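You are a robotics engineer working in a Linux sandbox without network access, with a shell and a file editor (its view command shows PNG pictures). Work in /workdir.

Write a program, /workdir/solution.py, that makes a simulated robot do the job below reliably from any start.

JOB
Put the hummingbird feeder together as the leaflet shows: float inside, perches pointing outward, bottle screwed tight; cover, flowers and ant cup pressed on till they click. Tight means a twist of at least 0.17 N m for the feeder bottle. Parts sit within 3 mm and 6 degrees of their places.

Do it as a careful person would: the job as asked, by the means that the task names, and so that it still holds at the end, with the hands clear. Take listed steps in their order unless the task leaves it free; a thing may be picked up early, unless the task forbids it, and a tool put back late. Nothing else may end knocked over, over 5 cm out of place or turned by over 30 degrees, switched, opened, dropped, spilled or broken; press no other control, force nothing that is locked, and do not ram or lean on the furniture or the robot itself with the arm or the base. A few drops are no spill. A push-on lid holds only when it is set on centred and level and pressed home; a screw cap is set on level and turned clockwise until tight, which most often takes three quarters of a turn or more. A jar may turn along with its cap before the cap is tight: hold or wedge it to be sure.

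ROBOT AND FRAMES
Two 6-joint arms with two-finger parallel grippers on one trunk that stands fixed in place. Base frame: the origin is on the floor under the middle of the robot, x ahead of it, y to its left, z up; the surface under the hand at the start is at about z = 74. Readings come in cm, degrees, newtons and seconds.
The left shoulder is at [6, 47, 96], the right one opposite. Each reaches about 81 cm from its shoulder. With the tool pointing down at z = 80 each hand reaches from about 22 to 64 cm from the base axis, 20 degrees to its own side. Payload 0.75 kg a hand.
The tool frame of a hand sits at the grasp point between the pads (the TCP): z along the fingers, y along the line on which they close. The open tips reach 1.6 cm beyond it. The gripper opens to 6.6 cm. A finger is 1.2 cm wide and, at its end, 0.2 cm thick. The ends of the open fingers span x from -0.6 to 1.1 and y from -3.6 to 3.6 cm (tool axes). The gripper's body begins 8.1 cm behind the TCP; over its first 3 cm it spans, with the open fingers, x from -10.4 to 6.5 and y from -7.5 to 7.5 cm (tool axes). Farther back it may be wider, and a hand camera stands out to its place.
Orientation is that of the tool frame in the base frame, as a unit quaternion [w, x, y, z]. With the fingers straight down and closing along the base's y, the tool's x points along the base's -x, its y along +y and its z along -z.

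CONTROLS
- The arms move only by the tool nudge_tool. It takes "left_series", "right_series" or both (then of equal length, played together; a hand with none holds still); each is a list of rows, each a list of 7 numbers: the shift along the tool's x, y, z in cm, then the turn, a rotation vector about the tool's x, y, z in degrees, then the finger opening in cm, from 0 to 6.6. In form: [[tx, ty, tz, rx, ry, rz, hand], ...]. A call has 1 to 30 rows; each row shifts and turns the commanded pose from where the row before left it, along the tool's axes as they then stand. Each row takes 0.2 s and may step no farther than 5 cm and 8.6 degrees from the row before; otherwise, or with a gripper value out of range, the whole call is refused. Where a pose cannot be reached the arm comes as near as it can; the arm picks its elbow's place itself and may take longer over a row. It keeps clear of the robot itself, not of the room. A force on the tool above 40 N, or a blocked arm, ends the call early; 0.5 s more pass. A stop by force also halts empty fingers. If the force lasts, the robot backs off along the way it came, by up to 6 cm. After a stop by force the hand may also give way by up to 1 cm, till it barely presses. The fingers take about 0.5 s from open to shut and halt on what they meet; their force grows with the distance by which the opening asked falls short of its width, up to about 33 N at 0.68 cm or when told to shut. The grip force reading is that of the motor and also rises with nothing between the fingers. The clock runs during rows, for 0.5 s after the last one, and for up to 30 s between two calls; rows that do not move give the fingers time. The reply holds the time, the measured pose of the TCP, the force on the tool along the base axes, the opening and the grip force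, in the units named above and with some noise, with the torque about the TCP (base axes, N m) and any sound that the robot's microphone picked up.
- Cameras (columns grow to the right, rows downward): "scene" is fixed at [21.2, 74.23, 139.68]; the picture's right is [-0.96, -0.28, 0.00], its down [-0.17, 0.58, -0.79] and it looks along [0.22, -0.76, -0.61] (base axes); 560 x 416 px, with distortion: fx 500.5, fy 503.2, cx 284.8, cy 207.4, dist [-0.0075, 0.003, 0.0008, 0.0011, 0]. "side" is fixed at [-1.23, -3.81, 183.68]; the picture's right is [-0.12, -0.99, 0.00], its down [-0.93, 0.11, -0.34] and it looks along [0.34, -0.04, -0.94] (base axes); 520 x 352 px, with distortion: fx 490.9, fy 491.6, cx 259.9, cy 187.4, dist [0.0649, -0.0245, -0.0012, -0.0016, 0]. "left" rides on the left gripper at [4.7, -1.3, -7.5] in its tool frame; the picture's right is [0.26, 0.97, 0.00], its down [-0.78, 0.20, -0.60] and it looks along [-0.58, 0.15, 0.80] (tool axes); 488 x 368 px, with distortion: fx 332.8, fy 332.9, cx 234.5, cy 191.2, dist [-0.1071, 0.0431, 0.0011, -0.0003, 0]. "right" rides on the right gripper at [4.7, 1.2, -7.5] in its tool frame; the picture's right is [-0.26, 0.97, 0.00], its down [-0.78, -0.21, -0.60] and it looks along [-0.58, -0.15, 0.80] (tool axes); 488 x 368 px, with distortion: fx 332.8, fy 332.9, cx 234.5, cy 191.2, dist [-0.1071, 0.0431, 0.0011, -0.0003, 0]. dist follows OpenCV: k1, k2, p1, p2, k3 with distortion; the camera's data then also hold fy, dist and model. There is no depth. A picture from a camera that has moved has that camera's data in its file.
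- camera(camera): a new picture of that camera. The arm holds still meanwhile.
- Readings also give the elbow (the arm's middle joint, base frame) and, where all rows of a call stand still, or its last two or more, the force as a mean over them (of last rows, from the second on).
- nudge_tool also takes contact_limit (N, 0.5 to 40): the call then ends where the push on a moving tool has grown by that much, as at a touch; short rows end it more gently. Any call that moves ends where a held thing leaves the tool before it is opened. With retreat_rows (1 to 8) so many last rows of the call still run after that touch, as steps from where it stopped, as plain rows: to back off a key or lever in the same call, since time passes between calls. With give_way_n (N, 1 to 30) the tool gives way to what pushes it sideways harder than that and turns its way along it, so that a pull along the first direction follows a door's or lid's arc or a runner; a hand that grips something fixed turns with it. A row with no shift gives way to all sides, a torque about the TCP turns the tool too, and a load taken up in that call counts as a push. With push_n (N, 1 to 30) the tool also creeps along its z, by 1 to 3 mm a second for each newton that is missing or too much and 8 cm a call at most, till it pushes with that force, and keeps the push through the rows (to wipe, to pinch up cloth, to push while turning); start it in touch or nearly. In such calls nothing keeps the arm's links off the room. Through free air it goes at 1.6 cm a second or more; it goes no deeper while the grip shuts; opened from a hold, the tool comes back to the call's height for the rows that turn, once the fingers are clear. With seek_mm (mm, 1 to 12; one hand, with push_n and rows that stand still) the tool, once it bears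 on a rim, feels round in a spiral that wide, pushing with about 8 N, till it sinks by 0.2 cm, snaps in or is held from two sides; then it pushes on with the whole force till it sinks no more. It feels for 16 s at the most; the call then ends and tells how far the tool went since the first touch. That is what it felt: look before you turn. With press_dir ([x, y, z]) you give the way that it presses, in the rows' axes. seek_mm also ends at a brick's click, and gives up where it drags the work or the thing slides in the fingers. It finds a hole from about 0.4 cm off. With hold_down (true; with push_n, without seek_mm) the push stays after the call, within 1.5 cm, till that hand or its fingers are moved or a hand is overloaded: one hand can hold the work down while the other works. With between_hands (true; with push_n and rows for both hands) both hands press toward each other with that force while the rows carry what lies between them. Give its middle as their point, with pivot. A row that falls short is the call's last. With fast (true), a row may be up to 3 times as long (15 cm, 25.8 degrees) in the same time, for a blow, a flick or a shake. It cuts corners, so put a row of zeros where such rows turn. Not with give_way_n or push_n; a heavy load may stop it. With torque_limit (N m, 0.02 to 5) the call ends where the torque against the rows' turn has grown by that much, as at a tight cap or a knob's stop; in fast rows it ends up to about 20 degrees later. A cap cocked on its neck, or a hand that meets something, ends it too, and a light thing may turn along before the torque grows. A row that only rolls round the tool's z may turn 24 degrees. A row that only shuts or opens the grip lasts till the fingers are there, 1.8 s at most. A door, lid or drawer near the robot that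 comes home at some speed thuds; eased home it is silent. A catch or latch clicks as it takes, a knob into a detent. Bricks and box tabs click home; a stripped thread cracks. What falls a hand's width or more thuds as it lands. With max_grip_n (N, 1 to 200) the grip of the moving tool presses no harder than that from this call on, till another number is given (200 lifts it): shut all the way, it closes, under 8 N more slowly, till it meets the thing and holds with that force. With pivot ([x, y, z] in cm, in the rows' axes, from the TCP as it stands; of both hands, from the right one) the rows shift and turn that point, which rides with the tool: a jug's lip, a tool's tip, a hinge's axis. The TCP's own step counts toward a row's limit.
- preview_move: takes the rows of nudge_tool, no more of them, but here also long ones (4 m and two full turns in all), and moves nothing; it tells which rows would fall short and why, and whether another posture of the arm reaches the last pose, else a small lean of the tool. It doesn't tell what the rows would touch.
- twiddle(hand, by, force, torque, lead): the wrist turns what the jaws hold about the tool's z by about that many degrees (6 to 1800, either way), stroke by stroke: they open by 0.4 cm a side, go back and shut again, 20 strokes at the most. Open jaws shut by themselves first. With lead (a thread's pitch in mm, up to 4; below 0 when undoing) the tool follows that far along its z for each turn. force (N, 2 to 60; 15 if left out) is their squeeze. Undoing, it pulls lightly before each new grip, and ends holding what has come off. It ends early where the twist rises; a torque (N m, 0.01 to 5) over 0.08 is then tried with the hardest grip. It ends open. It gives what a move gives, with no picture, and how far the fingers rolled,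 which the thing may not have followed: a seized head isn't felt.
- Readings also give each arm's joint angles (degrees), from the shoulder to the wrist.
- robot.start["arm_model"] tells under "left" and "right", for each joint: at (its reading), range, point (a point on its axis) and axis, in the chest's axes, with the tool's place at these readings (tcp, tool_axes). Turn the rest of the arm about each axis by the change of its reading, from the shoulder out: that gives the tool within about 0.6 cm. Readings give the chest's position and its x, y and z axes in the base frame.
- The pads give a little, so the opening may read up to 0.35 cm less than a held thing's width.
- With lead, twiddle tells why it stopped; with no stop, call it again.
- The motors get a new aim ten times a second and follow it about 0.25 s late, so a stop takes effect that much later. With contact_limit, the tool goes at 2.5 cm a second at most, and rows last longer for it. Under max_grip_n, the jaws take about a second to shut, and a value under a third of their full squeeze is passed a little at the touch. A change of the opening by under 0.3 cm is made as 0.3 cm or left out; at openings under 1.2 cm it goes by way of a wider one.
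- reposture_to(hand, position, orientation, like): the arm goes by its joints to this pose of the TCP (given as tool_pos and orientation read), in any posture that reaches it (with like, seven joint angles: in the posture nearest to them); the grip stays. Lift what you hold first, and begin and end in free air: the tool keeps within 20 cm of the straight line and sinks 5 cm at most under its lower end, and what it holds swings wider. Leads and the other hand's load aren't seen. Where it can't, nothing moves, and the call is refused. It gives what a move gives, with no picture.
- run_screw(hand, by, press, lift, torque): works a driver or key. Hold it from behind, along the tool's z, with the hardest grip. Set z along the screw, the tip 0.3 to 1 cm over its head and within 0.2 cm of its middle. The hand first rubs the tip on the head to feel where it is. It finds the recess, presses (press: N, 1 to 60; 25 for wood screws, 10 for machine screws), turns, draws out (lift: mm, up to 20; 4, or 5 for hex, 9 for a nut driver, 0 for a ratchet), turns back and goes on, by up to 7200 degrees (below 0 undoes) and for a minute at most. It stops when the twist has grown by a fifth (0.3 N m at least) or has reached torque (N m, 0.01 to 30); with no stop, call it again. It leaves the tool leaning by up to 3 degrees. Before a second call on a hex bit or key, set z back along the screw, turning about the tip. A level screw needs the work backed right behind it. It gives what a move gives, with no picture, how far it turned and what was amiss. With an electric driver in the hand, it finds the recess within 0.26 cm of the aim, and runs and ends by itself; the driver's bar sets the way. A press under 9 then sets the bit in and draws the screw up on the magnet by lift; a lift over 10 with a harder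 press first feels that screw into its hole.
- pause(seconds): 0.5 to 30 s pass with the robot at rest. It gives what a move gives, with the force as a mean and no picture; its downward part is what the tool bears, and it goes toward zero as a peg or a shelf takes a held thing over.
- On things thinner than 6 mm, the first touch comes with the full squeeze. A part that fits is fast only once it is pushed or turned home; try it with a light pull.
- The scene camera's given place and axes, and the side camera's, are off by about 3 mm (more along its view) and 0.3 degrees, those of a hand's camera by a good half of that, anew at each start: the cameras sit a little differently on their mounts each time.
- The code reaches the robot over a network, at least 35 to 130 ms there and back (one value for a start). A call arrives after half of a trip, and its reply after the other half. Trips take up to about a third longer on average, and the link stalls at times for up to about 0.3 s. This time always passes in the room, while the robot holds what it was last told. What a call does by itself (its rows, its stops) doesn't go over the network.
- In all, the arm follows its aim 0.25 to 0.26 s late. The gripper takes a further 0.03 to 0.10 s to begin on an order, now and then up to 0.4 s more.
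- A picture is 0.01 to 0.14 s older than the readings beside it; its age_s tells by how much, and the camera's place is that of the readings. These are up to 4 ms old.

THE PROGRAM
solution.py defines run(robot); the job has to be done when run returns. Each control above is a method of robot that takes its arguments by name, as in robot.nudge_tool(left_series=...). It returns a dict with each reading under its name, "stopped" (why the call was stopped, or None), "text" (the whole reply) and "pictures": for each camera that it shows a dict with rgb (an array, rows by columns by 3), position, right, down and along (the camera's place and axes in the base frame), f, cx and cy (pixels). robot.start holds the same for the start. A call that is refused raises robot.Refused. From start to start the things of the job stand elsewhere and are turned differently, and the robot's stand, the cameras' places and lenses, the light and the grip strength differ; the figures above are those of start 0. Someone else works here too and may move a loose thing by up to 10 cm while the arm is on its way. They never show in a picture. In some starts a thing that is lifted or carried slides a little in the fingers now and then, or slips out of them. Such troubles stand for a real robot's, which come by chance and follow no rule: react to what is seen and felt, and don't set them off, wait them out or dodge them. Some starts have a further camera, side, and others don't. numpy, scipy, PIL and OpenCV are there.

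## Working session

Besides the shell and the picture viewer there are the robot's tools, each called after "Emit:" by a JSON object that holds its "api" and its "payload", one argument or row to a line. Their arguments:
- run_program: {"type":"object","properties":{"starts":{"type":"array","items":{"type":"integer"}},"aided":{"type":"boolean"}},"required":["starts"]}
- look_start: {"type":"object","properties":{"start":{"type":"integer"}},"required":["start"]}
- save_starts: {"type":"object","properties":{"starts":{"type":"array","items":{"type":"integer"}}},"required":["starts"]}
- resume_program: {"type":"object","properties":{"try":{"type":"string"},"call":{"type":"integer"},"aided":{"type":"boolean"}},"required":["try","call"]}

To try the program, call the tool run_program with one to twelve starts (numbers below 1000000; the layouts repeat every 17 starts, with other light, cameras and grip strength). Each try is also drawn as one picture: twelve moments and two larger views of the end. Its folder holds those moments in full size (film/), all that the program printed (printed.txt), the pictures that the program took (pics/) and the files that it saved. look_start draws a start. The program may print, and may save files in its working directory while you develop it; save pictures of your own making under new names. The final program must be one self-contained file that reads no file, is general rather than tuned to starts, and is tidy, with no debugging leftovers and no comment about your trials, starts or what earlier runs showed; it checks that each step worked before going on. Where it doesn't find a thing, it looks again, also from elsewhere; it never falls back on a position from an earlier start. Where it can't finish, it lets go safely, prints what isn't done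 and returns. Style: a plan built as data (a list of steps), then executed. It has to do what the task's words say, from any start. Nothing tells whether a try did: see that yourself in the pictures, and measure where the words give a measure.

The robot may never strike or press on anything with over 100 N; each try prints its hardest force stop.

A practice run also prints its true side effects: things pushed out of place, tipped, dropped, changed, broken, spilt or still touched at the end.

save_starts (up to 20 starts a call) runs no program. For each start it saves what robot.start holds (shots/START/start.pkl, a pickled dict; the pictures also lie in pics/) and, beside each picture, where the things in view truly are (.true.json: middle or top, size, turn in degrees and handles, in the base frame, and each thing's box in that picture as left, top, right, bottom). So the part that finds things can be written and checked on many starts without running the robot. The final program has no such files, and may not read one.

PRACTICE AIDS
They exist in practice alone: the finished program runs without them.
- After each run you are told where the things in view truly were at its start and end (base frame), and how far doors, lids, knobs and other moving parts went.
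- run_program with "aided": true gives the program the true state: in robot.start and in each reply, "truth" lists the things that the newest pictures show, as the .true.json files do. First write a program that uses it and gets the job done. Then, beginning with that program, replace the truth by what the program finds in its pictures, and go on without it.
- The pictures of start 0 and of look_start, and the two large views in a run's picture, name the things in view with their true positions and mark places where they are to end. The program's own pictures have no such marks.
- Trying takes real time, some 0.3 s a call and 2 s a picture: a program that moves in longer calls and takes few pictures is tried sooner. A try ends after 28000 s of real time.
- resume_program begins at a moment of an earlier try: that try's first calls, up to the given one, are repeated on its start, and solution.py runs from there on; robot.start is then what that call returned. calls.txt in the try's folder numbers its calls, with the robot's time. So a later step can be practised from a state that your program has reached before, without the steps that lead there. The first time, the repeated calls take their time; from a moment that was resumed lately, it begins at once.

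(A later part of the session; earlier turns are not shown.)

```bash
cd /workdir; ls; ls runs | tail; cat solution.py; cat exp.py; wc -l src/*.py
```

```text
__pycache__
a.txt
b.txt
build.sh
c1.py
cal1.py
cal2.py
cal_004_start13.pkl
cov.py
data.py
dev.py
ed.py
exp.py
fake.py
feeder.py
fr1.py
fr2.py
g1.py
g2.py
g3.py
geo.py
k1.py
k2.py
k3.py
lib.py
mont.py
o1.py
o2.py
o3.py
o4.py
o5.py
o6.py
o7.py
o8.py
ov.py
p1.py
pics
plot.py
runs
scratch
sets.pkl
shots
solution.py
src
start0
state.py
t1.py
tools_up.py
view
vis.py
007_start13
007_start6
008_start6
009_start6
010_start6
011_start6
012_start6
013_start6
014_start6
015_start6
import sys; sys.path.insert(0,'/workdir')
from exp import *
def run(robot): full(robot)
"""helpers for experiments on the robot"""
import os; os.environ['OMP_NUM_THREADS']=os.environ['OPENBLAS_NUM_THREADS']='1'
import sys; sys.path.insert(0,'/workdir')
from dev import *
import feeder as F, state, traceback
from feeder import *
def show(v,g=.7): return np.uint8(np.clip(255*(np.maximum(v.image,0)/255)**g,0,255)).copy()
def overlay(im,v,pose,solids,col=(0,255,255)):
    p,n=v.outline(pose,solids)
    for x,y in project(v.lens,p):
        if 0<=y<im.shape[0]-1 and 0<=x<im.shape[1]-1: im[int(round(y)),int(round(x))]=col
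def instrument(cls,P):
    """log calls of the main methods; save overlays of each picture with the state after it was used"""
    os.makedirs('ov',exist_ok=True); last=[]
    def draw(S):
        if last:
            v,n=last[0]; im=show(v)
            for t in S.things:
                if t.kind not in BLOCKS and norm(t.centre-origin(v.camera))<45 and apply(inv(v.camera),t.centre)[0,2]>3:
                    pose=v.arm.tool(v.q)@inv(v.arm.pose)@t.pose if t.is_on(v.arm) else t.pose
                    for sol in [t.kind.solids]+list(t.kind.patches.values()): overlay(im,v,pose,sol,(255,0,255) if t.is_on(v.arm) else (0,255,255))
            cv2.imwrite('ov/%03d.png'%n,im[...,::-1])
    def wrap(name):
        f=getattr(cls,name)
        def g(S,*a,**k):
            th=next((x for x in a if isinstance(x,Thing)),None); before=th.pose if th else None
            r=f(S,*a,**k)
            if name=='photograph': last[:]=[(r,P.n)]; draw(S)
            elif name=='search': F.SCORE='score %.2f share %.2f pts %d'%(r.score,r.share,r.points)
            elif name in('next_move','better_site'):
                m=r; tl=lambda T:round(angle_between(axis_of(T),-Z))
                P.note('MOVE',name,'%.1f'%m.cost,*((m.thing.kind.name,m.arm.hand,'w',m.grip.width,'tilts',tl(m.thing.pose@m.grasp),tl(m.goal@m.grasp),'from',m.thing.centre,'up',m.thing.pose[2,:3],'to',origin(m.goal),'RELAY' if m.rest is not None else '') if m.arm else ()))
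            else:
                P.note(name,th.kind.name,r if name!='sits' else round(r,2),twist_to(before,th.pose),F.SCORE if name=='locate' else F.LAST); draw(S)
            return r
        setattr(cls,name,g)
    for n in ('photograph','locate','measure_held','sits','search','next_move','better_site'): wrap(n)
    F.SCORE=F.LAST=''; ofit=F.fit
    def fit(*a,**k):
        m=ofit(*a,**k); F.LAST='share %.2f pts %d'%(m.share,m.points); return m
    F.fit=fit
    osink=cls.sink; olean=Arm.lean; trace=[]
    def lean(s,goal,force):
        olean(s,goal,force)
        if trace: trace.append('%d:%.2f,%.2f,%.2f/%.0f'%(force,*(-s.miss(trace[0])),s.force[2]))
    Arm.lean=lean
    def sink(arm,home,depth,force):
        trace[:]=[home]
        try: r=osink(arm,home,depth,force); P.note('SINK %.2f snapped %s'%(r,arm.snapped),' '.join(trace[1:])); return r
        finally: trace.clear()
    cls.sink=staticmethod(sink); ostroke=cls.stroke
    def stroke(arm):
        r=ostroke(arm); P.note('STROKE %.0f %.2f z %.2f'%(*r,arm.pose[2,3])); return r
    cls.stroke=staticmethod(stroke); ogrip=Arm.grip
    def grip(s,o):
        ogrip(s,o)
        if o==0: P.note('grip',s.hand,s.gap,s.force,s.reply[s.hand+'_grasp_force'])
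    Arm.grip=grip
    osend=Arm.send
    def send(s,rows,**k):
        r=osend(s,rows,**k)
        odd={a:b for a,b in r.items() if not a.startswith(('left_','right_','chest','left joints allow','right joints allow')) and a not in('text','pictures','clock','truth') and b is not None}
        if odd and odd!={'heard':'snap'}: P.note('  send',s.hand,len(rows),{a:(np.round(b,2) if a=='press_dir' else b) for a,b in k.items()},'gap',s.gap,'F',r[s.hand+'_force'],'T',r[s.hand+'_ft_torque'],odd)
        return r
    Arm.send=send
def rel(S,thing):
    """thing in the feeder's frame"""
    T=inv(S.feeder.pose)@thing.pose; return np.r_[origin(T),rotvec(T)]
def checkpoint(S,P,name,extra=None):
    state.save(F,S,f'state_{P.n}.pkl',extra); P.note('CHECKPOINT',name,P.n)

def resumed(cls,P,run,n):
    S,extra=state.restore(F,cls,P,f'/workdir/runs/{run}/state_{n}.pkl'); P.n=n; return S,extra

def full(robot,resume=None,first=None):
    """the plan with checkpoints; resume=(run,call)"""
    P=Proxy(robot); instrument(Assembler,P); S=Assembler(P); i0=0
    if resume: S,i0=resumed(Assembler,P,*resume)
    def pr(*a): P.note('PRINT',*a)
    F.print=pr; osucc=F.succeeds
    def succeeds(robot,action,*a):
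        r=osucc(robot,action,*a)
        if not r: state.save(F,S,f'trouble_{P.n}.pkl',i)
        return r
    F.succeeds=succeeds
    try:
        for i,step in list(enumerate(PLAN))[i0 if first is None else first:]:
            P.note('STEP',i,step.name); state.save(F,S,f'state_{P.n}.pkl',i)
            if not carry_out(P,S,step): P.note('FAILED'); print('FAILED',step.name); succeeds(P,S.withdraw); return
            if i==0: P.note('found',[(t.kind.name[:3],*t.centre[:2].round().tolist()) for t in S.things])
        P.note('DONE'); print('done')
    except Exception: P.note(traceback.format_exc()); print('CRASH')
  139 src/00_geometry.py
  148 src/10_parts.py
  215 src/20_arm.py
  197 src/30_vision.py
  196 src/35_recognition.py
   50 src/40_calibration.py
  114 src/50_room.py
  185 src/60_scene.py
  205 src/70_planner.py
  144 src/80_skills.py
  245 src/90_assembly.py
 1838 total
```

```bash
cd /workdir; cat src/00_geometry.py src/10_parts.py src/20_arm.py
```

```text
"""Assembles the hummingbird feeder with two arms and their hand cameras.

Lengths are in cm, angles in degrees; poses are 4 x 4 matrices in the base frame.
"""
import itertools
from dataclasses import dataclass, field
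from functools import cache

import cv2
import numpy as np
from scipy.spatial.transform import Rotation

X, Y, Z = np.eye(3)
TABLE = 74.0
OPEN = 6.6


class Trouble(Exception):
    """A move or a step did not work out."""


# ---------------------------------------------------------------- geometry

def norm(v):
    return np.linalg.norm(v, axis=-1)


def unit(v):
    return v / (norm(v)[..., None] + 1e-12)


def angle_between(a, b):
    return np.degrees(np.arccos(np.clip((unit(a) * unit(b)).sum(-1), -1, 1)))


def rot(vector):
    """The poses that turn by these rotation vectors."""
    vector = np.asarray(vector, float)
    poses = np.tile(np.eye(4), vector.shape[:-1] + (1, 1))
    turned = Rotation.from_rotvec(np.radians(vector).reshape(-1, 3)).as_matrix()
    poses[..., :3, :3] = turned.reshape(vector.shape + (3,))
    return poses


def rotvec(poses):
    turned = Rotation.from_matrix(poses[..., :3, :3].reshape(-1, 3, 3))
    return np.degrees(turned.as_rotvec()).reshape(poses.shape[:-2] + (3,))


def turn(axis, angle):
    return rot(np.multiply.outer(angle, axis))


def shift(vector):
    vector = np.asarray(vector, float)
    poses = np.tile(np.eye(4), vector.shape[:-1] + (1, 1))
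    poses[..., :3, 3] = vector
    return poses


def pose_from(axes, position):
    pose = shift(position)
    pose[:3, :3] = Rotation.from_matrix(np.transpose(axes)).as_matrix()
    return pose


def origin(pose):
    return pose[..., :3, 3]


def axis_of(pose):
    return pose[..., :3, 2]


def inv(pose):
    return np.linalg.inv(pose)


def apply(pose, points):
    return points @ np.swapaxes(pose[..., :3, :3], -1, -2) + pose[..., None, :3, 3]


def twisted(pose, twist):
    """The pose shifted by twist[:3] and turned about its origin by twist[3:]."""
    return shift(origin(pose) + twist[..., :3]) @ rot(twist[..., 3:]) @ shift(-origin(pose)) @ pose


def twist_to(pose, goal):
    return np.concatenate([origin(goal) - origin(pose), rotvec(goal @ inv(pose))], -1)


def aligned(pose, have, want):
    """The pose turned about its origin by the least turn that brings one direction to another."""
    return twisted(pose, np.r_[0, 0, 0, unit(np.cross(have, want)) * angle_between(have, want)])


def grid(*axes):
    return np.array(list(itertools.product(*axes)), float)


def box(xs, ys, zs):
    return grid(xs, ys, zs)


def lathe(*profile, sides=32):
    """Corner points of a round solid with this profile of (radius, height)."""
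    around = np.linspace(0, 2 * np.pi, sides, endpoint=False)
    return np.vstack([np.c_[r * np.cos(around), r * np.sin(around), np.full(sides, z)] for r, z in profile])


def about_z(count):
    return turn(Z, np.arange(count) * 360 / count)


def around(solid, count):
    return list(apply(about_z(count), solid))


FACES = np.vstack([unit(lathe((1, -1), (1, 0), (1, 1), sides=16)), Z, -Z])


class Shape:
    """A union of convex solids, each given by its corner points."""

    def __init__(self, solids):
        self.solids = solids
        self.points = np.vstack(solids)
        self.support = np.array([(solid @ FACES.T).max(0) for solid in solids])
        self.low, self.high = self.points.min(0), self.points.max(0)
        self.centre = (self.low + self.high) / 2
        self.radius = norm(self.points - self.centre).max()

    def distance(self, points):
        """Signed distance of the points; beyond a few cm only a lower bound."""
        distance = np.maximum(points - self.high, self.low - points).max(-1)
        near = distance < 5
        heights = points[near] @ FACES.T
        distance[near] = np.min([(heights - support).max(-1) for support in self.support], 0)
        return distance
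# ---------------------------------------------------------------- the parts

@dataclass(eq=False)
class Grip:
    """A place to pinch a part: the fingers close through `centre` along one of the `axes`.

    Their tips reach `depth` past it, from any side in steps of `step` degrees.
    """
    centre: tuple
    axes: list
    width: float
    depth: float
    cost: float = 0.0
    step: float = 7.5

    @property
    def gap(self):
        return min(self.width + 1.3, OPEN)


@dataclass(eq=False)
class Kind:
    """What a kind of thing looks like, how it can lie and how it can be held.

    `rests` are the turns in which it lies on a table; `drops` pairs the turns in which it
    may be let go with those in which it then comes to rest.
    """
    name: str
    colour: str
    solids: list
    count: int = 1
    symmetry: int = 0
    patches: dict = field(default_factory=dict)
    rests: list = field(default_factory=lambda: [np.eye(4)])
    drops: list = field(default_factory=lambda: [(np.eye(4), np.eye(4))])
    grips: list = field(default_factory=list)
    bulk: list = None

    def __post_init__(self):
        self.looks = Shape(self.solids)
        self.bulk = Shape(self.bulk or self.solids)


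ANY_WAY = list(about_z(24)[:12, :3, 1])
LUGS = around(box((5.7, 8.4), (-0.89, 0.89), (0, 1.8)), 4)

BASE = Kind(
    'base', 'red', [lathe((5.96, 0), (5.99, 2.6), sides=64)] + LUGS, symmetry=4,
    patches={'dark': around(box((7.07, 7.94), (-0.435, 0.435), [1.8]), 4)},
    bulk=[lathe((5.9, 0), (5.9, 0.3)), lathe((0.2, 0), (0.2, 2.6))] + LUGS
    + around(box((5.6, 5.98), (-1.15, 1.15), (0, 2.6)), 16))

FLOAT = Kind(
    'float', 'white', [lathe((1.9, 0), (2.1, 0.2), (2.1, 0.33)), lathe((0.74, 0.3), (0.74, 1.8))],
    patches={'dark': [lathe((0.4, 1.76), sides=24)]},
    grips=[Grip((0, 0, 1.3), ANY_WAY, 1.45, 0.55)])

COVER = Kind(
    'cover', 'red', [lathe((6.2, 0.75), (6.2, 1.07), sides=64), lathe((1.95, 0.7), (1.95, 3.0)),
                     lathe((5.55, 0), (5.55, 0.7), sides=64)], symmetry=4,
    patches={'dark': around(lathe((0.414, 1.07), sides=24) + 4.3 * X, 4)},
    grips=[Grip((0, 0, 2.3), ANY_WAY, 3.9, 0.7)])

FLOWER_DOWN = turn(Y, 68) @ turn(Z, 36)
FLOWER = Kind(
    'flower', 'yellow', [lathe((0.72, 0.92), (0.72, 2.4), sides=16), lathe((0.34, 0), (0.39, 0.1), (0.39, 1), sides=16)]
    + around(lathe((0.58, 2.12), (0.58, 2.47), sides=16) + 0.725 * X, 5), count=4, symmetry=5,
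    patches={'dark': [lathe((0.19, 2.5), sides=16)]},
    rests=[np.eye(4), FLOWER_DOWN, turn(Y, 180)],
    drops=[(np.eye(4), np.eye(4)), (FLOWER_DOWN, FLOWER_DOWN), (turn(Y, 30) @ FLOWER_DOWN, FLOWER_DOWN)],
    grips=[Grip((0, 0, 2.3), list(about_z(10)[:5, :3, 0]), 2.48, 0.6),
           Grip((0, 0, 2.3), list(about_z(10)[:5, :3, 1]), 2.54, 0.6, cost=0.5)])

NOSE_DOWN, NOSE_UP, ON_SIDE = turn(Y, 38), turn(Y, -90), turn(Y, -17) @ turn(X, [90, -90])
PERCH = Kind(
    'perch', 'green', [box((-0.65, 0.65), (-0.65, 0.65), (-0.77, 0.77)), box((-0.36, 0.36), (-0.36, 0.36), (-2.29, 0)),
                       apply(shift(0.31 * Z) @ turn(Y, 90), lathe((0.2, 0), (0.2, 3.33), sides=8)),
                       apply(shift([3.33, 0, 0.31]) @ turn(X, 90), lathe((0.2, -1.5), (0.2, 1.5), sides=8))],
    count=4, symmetry=1,
    rests=[NOSE_DOWN, turn(X, 180), NOSE_UP, *ON_SIDE],
    drops=[(turn(Y, pitch), NOSE_DOWN) for pitch in (38, 10, -14, 60)]
    + [(turn(Y, 25) @ turn(X, roll), NOSE_DOWN) for roll in (-25, 25)]
    + [(turn(Y, pitch), NOSE_UP) for pitch in (-90, -112)],
    grips=[Grip((0, 0, 0), [Y], 1.3, 0.5, step=5),
           Grip((1.85, 0, 0.31), list(turn(X, np.arange(0, 180, 18))[:, :3, 1]), 0.4, 0.45, cost=3, step=15)])

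BOTTLE = Kind(
    'bottle', 'pink', [lathe((1.27, 2.25), (2.25, 3.3), (2.58, 3.8), (2.58, 10.9), (2.35, 11.3), (1.55, 11.7))],
    patches={'red': [lathe((1.56, 11.5), (1.56, 11.72)), lathe((0.49, 11.7), (0.49, 12.68), sides=16)],
             'white': [lathe((1.27, 0), (1.27, 2.25))]},
    bulk=[lathe((1.4, 2.25), (2.6, 3.6), (2.6, 11.2), (1.55, 11.8)), lathe((1.27, 0), (1.27, 2.3)),
          lathe((0.46, 11.7), (0.46, 12.7))],
    rests=[np.eye(4), turn(Y, 90)], drops=[(turn(Y, 90), turn(Y, 90))],
    grips=[Grip((0, 0, height), ANY_WAY, 5.2, 0.9) for height in (7.0, 8.5, 10.0)])

CUP = Kind(
    'ant cup', 'red', [lathe((2.3, 0), (2.3, 1.86))],
    bulk=[lathe((2.3, 0), (2.3, 1.86)), lathe((0.9, 0), (0.9, 3.8))],
    grips=[Grip((0, 0, 1.1), ANY_WAY, 4.6, 0.6)])


def covered_base(seat):
    """The base with the cover pressed on in this pose, as one kind of thing."""
    def seated(solids):
        return [apply(seat, solid) for solid in solids]

    return Kind('feeder', 'red', BASE.solids + seated(COVER.solids[:2]), symmetry=4,
                patches={'dark': BASE.patches['dark'] + seated(COVER.patches['dark'] + [lathe((1.35, 3.0))])},
                grips=[Grip(apply(seat, np.array(grip.centre))[0], grip.axes, grip.width, grip.depth) for grip in COVER.grips])


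PARTS = [BASE, COVER, BOTTLE, CUP, FLOWER, PERCH, FLOAT]

BLOCKS = [Kind('block', 'tan', [box((-length / 2, length / 2), (-width / 2, width / 2), (0, height))], symmetry=2)
          for length, width, height in ((20, 7, 1.8), (16, 4, 1.6), (7, 7, 1.8))]


class Thing:
    """A thing in the room. Its place is kept relative to what holds it: a hand, a part, or nothing."""

    def __init__(self, kind, pose):
        self.kind, self.holder, self.place, self.lost = kind, None, pose, False

    @property
    def pose(self):
        return self.place if self.holder is None else self.holder.pose @ self.place

    @pose.setter
    def pose(self, pose):
        self.place = pose if self.holder is None else inv(self.holder.pose) @ pose

    @property
    def centre(self):
        return apply(self.pose, self.kind.looks.centre)[0]

    def give_to(self, holder):
        pose, self.holder = self.pose, holder
        self.pose = pose

    def is_on(self, other):
        return self is other or self.holder is other or isinstance(self.holder, Thing) and self.holder.is_on(other)

    def distance(self, points):
        return self.kind.bulk.distance(apply(inv(self.pose), points))


def fixture(name, xs, ys, zs, pose=np.eye(4)):
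    return Thing(Kind(name, None, [box(xs, ys, zs)]), pose)
# ---------------------------------------------------------------- the arms

LINKS = [(Z, (0, 0, 0)), (Y, (6, 0, 30)), (Y, (0, 0, 30)), (Z, (0, 0, 0)), (Y, (0, 0, 0)), (Z, (0, 0, 20))]
JOINT_LOW = np.array([-120, -70, 22, -165, 14, -168])
JOINT_HIGH = np.array([120, 66, 160, 165, 120, 168])
DOWN = turn(Y, 180)
PAD = np.array([0.28, 0, 1.55])
STIFFNESS = np.array([5, 4.9, 18, 5, 10, 5])
JERKY = np.array([False, False, True, True, False, True])
CALIBRATION_SPREAD = np.repeat([2.5, 2.5, 0.15, 0.2, 0.05], 3)


def finger(gap, side, z):
    """Cross-section of a finger at this z of the tool."""
    root = np.clip((PAD[2] - z) / 6.05, 0, 1)
    across = gap / 2 + np.array([0.25 * root, 0.25 + 2.45 * root])
    return grid(np.linspace(-0.3 - 0.75 * root, 0.87 + 1.25 * root, 3), side * across, [z])


HAND_BODY = np.vstack([
    grid((-3.5, -1, 1.5), np.linspace(-7.5, 7.5, 7), (-10.8, -8.1)),
    grid((3.8, 6.5), (-2.5, 0, 2.5), (-10, -6.5)),
    grid((-10.4, -8.2, -6), (-2.4, 2.4), (-11, -8.5)),
    grid((-13.5, -10, -6), (-2.4, 2.4), (-16, -11.3)),
    grid((-4, 0, 4), (-4, 4), (-23, -20, -17, -14))])


@cache
def finger_points(gap):
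    levels = (1.6, 1.2, 0.75, 0.25, -0.3, -1, -2, -3.2, -4.5, -6.2)
    return np.vstack([finger(gap, side, z) for side in (-1, 1) for z in levels])


class Arm:
    """One arm with its hand camera.

    Joint angles are always those that the motors read. `error` holds what separates them from the
    truth: six joint offsets, the camera's shift and turn on its mount, and a shift of the shoulder.
    """

    def __init__(self, robot, hand):
        self.robot, self.hand = robot, hand
        self.side = 1 if hand == 'left' else -1
        self.shoulder = np.array([6, 47 * self.side, 96.0])
        self.mount = pose_from(np.array([[0.256 * self.side, 0.9666, 0], [-0.776, 0.205 * self.side, -0.5965],
                                         [-0.5765, 0.1525 * self.side, 0.8026]]), [4.7, -1.25 * self.side, -7.57])
        lens = robot.start['pictures'][hand]
        self.lens = np.array([[lens['f'], 0, lens['cx']], [0, lens['fy'], lens['cy']], [0, 0, 1]])
        self.picture_size = np.array(lens['rgb'].shape[1::-1])
        self.cast = np.ones(3, np.float32)
        self.error, self.strained, self.tip = np.zeros(15), np.zeros(6), PAD
        self.snapped = False
        self.read(robot.start)
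        self.opening = min(self.gap, OPEN)
        self.aim = self.q - np.mean(self.play(self.q), 0)

    # kinematics

    def chain(self, q):
        """The nominal frames of the six joints and of the tool."""
        frames = [shift(self.shoulder)]
        for (axis, link), angle in zip(LINKS, np.moveaxis(q, -1, 0)):
            frames.append(frames[-1] @ turn(axis, angle) @ shift(link))
        return frames

    def angles(self, pose):
        """The nominal joint angles for a pose of the tool; NaN where it is out of reach."""
        wrist = origin(pose) - 20 * axis_of(pose) - self.shoulder
        upper, bend, span = np.hypot(6, 30), np.arctan2(6, 30), norm(wrist)
        with np.errstate(invalid='ignore'):
            lean = np.arctan2(norm(wrist[..., :2]), wrist[..., 2]) - np.arccos((36 + span ** 2) / (2 * upper * span))
            elbow = np.pi - np.arccos((upper ** 2 + 900 - span ** 2) / (60 * upper))
        arm = np.degrees([np.arctan2(wrist[..., 1], wrist[..., 0]), lean - bend, elbow + bend])
        hand = turn(Y, -np.nan_to_num(arm[1] + arm[2])) @ turn(Z, -arm[0]) @ pose
        rest = np.degrees([np.arctan2(hand[..., 1, 2], hand[..., 0, 2]), np.arccos(np.clip(hand[..., 2, 2], -1, 1)),
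                           np.arctan2(hand[..., 2, 1], -hand[..., 2, 0])])
        return np.moveaxis(np.concatenate([arm, rest]), 0, -1)

    def tool(self, q):
        return shift(self.error[12:]) @ self.chain(q + self.error[:6])[-1]

    def solve(self, pose):
        """The readings at which the tool truly has this pose; NaN where it is out of reach."""
        q = self.angles(shift(-self.error[12:]) @ pose) - self.error[:6]
        return np.where(((q > JOINT_LOW) & (q < JOINT_HIGH)).all(-1)[..., None], q, np.nan)

    @property
    def pose(self):
        return self.tool(self.q)

    @property
    def eye(self):
        """The camera's pose in the tool's frame."""
        return self.mount @ shift(self.error[6:9]) @ rot(self.error[9:12])

    def error_effects(self, q, point):
        """How each entry of `error` shifts and turns a point that rides with the camera."""
        frames = self.chain(q + self.error[:6])
        camera = frames[-1] @ self.eye
        hinges = [(frame[:3, :3] @ axis, origin(frame)) for frame, (axis, _) in zip(frames, LINKS)]
        hinges += [(axis, origin(camera)) for axis in camera[:3, :3].T]
        turns = [np.r_[np.radians(np.cross(axis, point - at)), axis] for axis, at in hinges]
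        shifts = [np.r_[axis, 0, 0, 0] for axis in (*camera[:3, :3].T, X, Y, Z)]
        return np.array(turns[:6] + shifts[:3] + turns[6:] + shifts[3:]).T

    # motion

    @staticmethod
    def play(q):
        """How far each joint rests from its aim after rising and after falling: sag and friction."""
        reach = 30.6 * np.sin(np.radians(q[1] + 11.3)) + 30 * np.sin(np.radians(q[1] + q[2])) - 26
        return (np.array([-0.09, 0.25 + 0.01 * reach, 0.0, -0.13, -0.14, -0.1]),
                np.array([0.09, 1.0 + 0.043 * reach, 0.7, 0.13, 0.14, 0.1]))

    def read(self, reply):
        w, x, y, z = reply[self.hand + '_orientation']
        tool = pose_from(Rotation.from_quat([x, y, z, w]).as_matrix().T, reply[self.hand + '_tool_pos'])
        self.q = self.angles(tool)
        self.gap = reply[self.hand + '_finger_gap']
        self.force, self.torque = (np.array(reply[self.hand + name]) for name in ('_force', '_ft_torque'))
        self.reply = reply

    def send(self, rows, **options):
        """Plays rows of six numbers with the present finger opening."""
        series = [[float(value) for value in (*row, self.opening)] for row in rows]
        self.read(self.robot.nudge_tool(**{self.hand + '_series': series}, **options))
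        self.aim = np.clip(self.aim, *(self.q - self.play(self.q)[::-1]))
        self.snapped |= 'snap' in str(self.reply.get('heard'))
        return self.reply

    def insist(self, rows):
        """Plays rows that have to run to their end."""
        reply = self.send(rows)
        if reply['stopped'] or any('out of reach' in key for key in reply):
            self.aim = self.q - np.mean(self.play(self.q), 0)
            raise Trouble(f"the {self.hand} arm was stopped: {reply['stopped'] or 'out of reach'}")

    def follow(self, path, stride=4.0):
        """Moves through the postures of a path, aiming past each by the play of the joints."""
        aims, at, heading = [self.aim], self.q, np.zeros(6)
        for q in path:
            moving = np.abs(q - at) > 0.03
            heading, at = np.where(moving, np.sign(q - at), heading), np.where(moving, q, at)
            last, aim = aims[-1], np.where(moving, q - np.where(heading > 0, *self.play(q)), aims[-1])
            poses = self.chain(np.linspace(last, aim, 9))[-1]
            travel = 8 * twist_to(poses[:-1], poses[1:])
            count = max(norm(travel[:, :3]).max() / stride, norm(travel[:, 3:]).max() / 8, np.abs(aim - last).max() / 9)
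            aims += list(np.linspace(last, aim, int(count) + 2)[1:])
        poses = self.chain(np.array(aims))[-1]
        steps = inv(poses[:-1]) @ poses[1:]
        rows = np.c_[origin(steps), rotvec(steps)]
        for first in range(0, len(rows), 30):
            self.aim = aims[min(first + 30, len(rows))]
            self.insist(rows[first:first + 30])
        self.aim = np.where(heading != 0, self.q - np.where(heading > 0, *self.play(self.q)), self.aim)
        self.strained = np.zeros(6)

    def line(self, start, goal, step=1.0):
        """Postures along the straight way of the tool between two poses."""
        travel = twist_to(start, goal)
        count = int(max(norm(travel[:3]) / step, norm(travel[3:]) / 4)) + 1
        return self.solve(twisted(start, np.outer(np.arange(1, count + 1) / count, travel)))

    def slide(self, goal, step=1.0):
        path = self.line(self.pose, goal, step)
        if np.isnan(path).any():
            raise Trouble(f'the {self.hand} arm cannot reach that far')
        self.follow(path)

    def finely(self, goal):
        """A posture for a goal close by that spares the joints which move in jerks."""
        q = self.solve(goal)
        if np.isnan(q).any():
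            raise Trouble(f'the {self.hand} arm cannot reach that far')
        posture = np.where(JERKY & (np.abs(q - self.q) < 0.5), self.q, q)
        for joints, axes in (([0, 1, 4], [0, 1, 2]), ([0, 4], [0, 1])):
            tip = apply(self.tool(posture), self.tip)[0]
            slopes, miss = self.error_effects(posture, tip)[np.ix_(axes, joints)], (apply(goal, self.tip)[0] - tip)[axes]
            posture[joints] += slopes.T @ np.linalg.solve(slopes @ slopes.T + 0.004 * np.eye(len(axes)), miss)
            if not -0.5 < posture[1] - self.q[1] < 0.05:
                break
            posture[1] = self.q[1]
        return posture

    def miss(self, goal):
        return apply(goal, self.tip)[0] - apply(self.pose, self.tip)[0]

    def settle(self, goal, tolerance):
        """Corrects the place of the tip sideways, by the readings, and lowers it if it is too high."""
        for _ in range(5):
            miss = self.miss(goal)
            if norm(miss[:2]) < tolerance and miss[2] > -0.15:
                return
            self.follow([self.finely(shift(-max(miss[2], 0) * Z) @ goal)])

    def lean(self, goal, force):
        """Aims at a pose close by in such a way that the tool presses down with this force if it is held there.

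        Only the loaded joints are aimed further; a plain aim beyond the pose would tilt the wrist.
        """
        q = self.finely(goal)
        rising, falling = self.play(q)
        play = np.where(np.abs(q - self.q) < 0.03, np.clip(q - self.aim + self.strained, rising, falling),
                        np.where(q > self.q, rising, falling))
        play[1] = rising[1]
        self.strained = -force * self.error_effects(q, origin(goal))[2, :6] * np.degrees(0.01) / STIFFNESS
        aim = q - play + self.strained
        poses = self.chain(np.linspace(self.aim, aim, 3))[-1]
        steps = inv(poses[:-1]) @ poses[1:]
        self.insist(np.c_[origin(steps), rotvec(steps)])
        self.aim = aim

    def grip(self, opening):
        self.opening = float(np.clip(opening, 0, OPEN))
        self.send(np.zeros((1, 6)))
```

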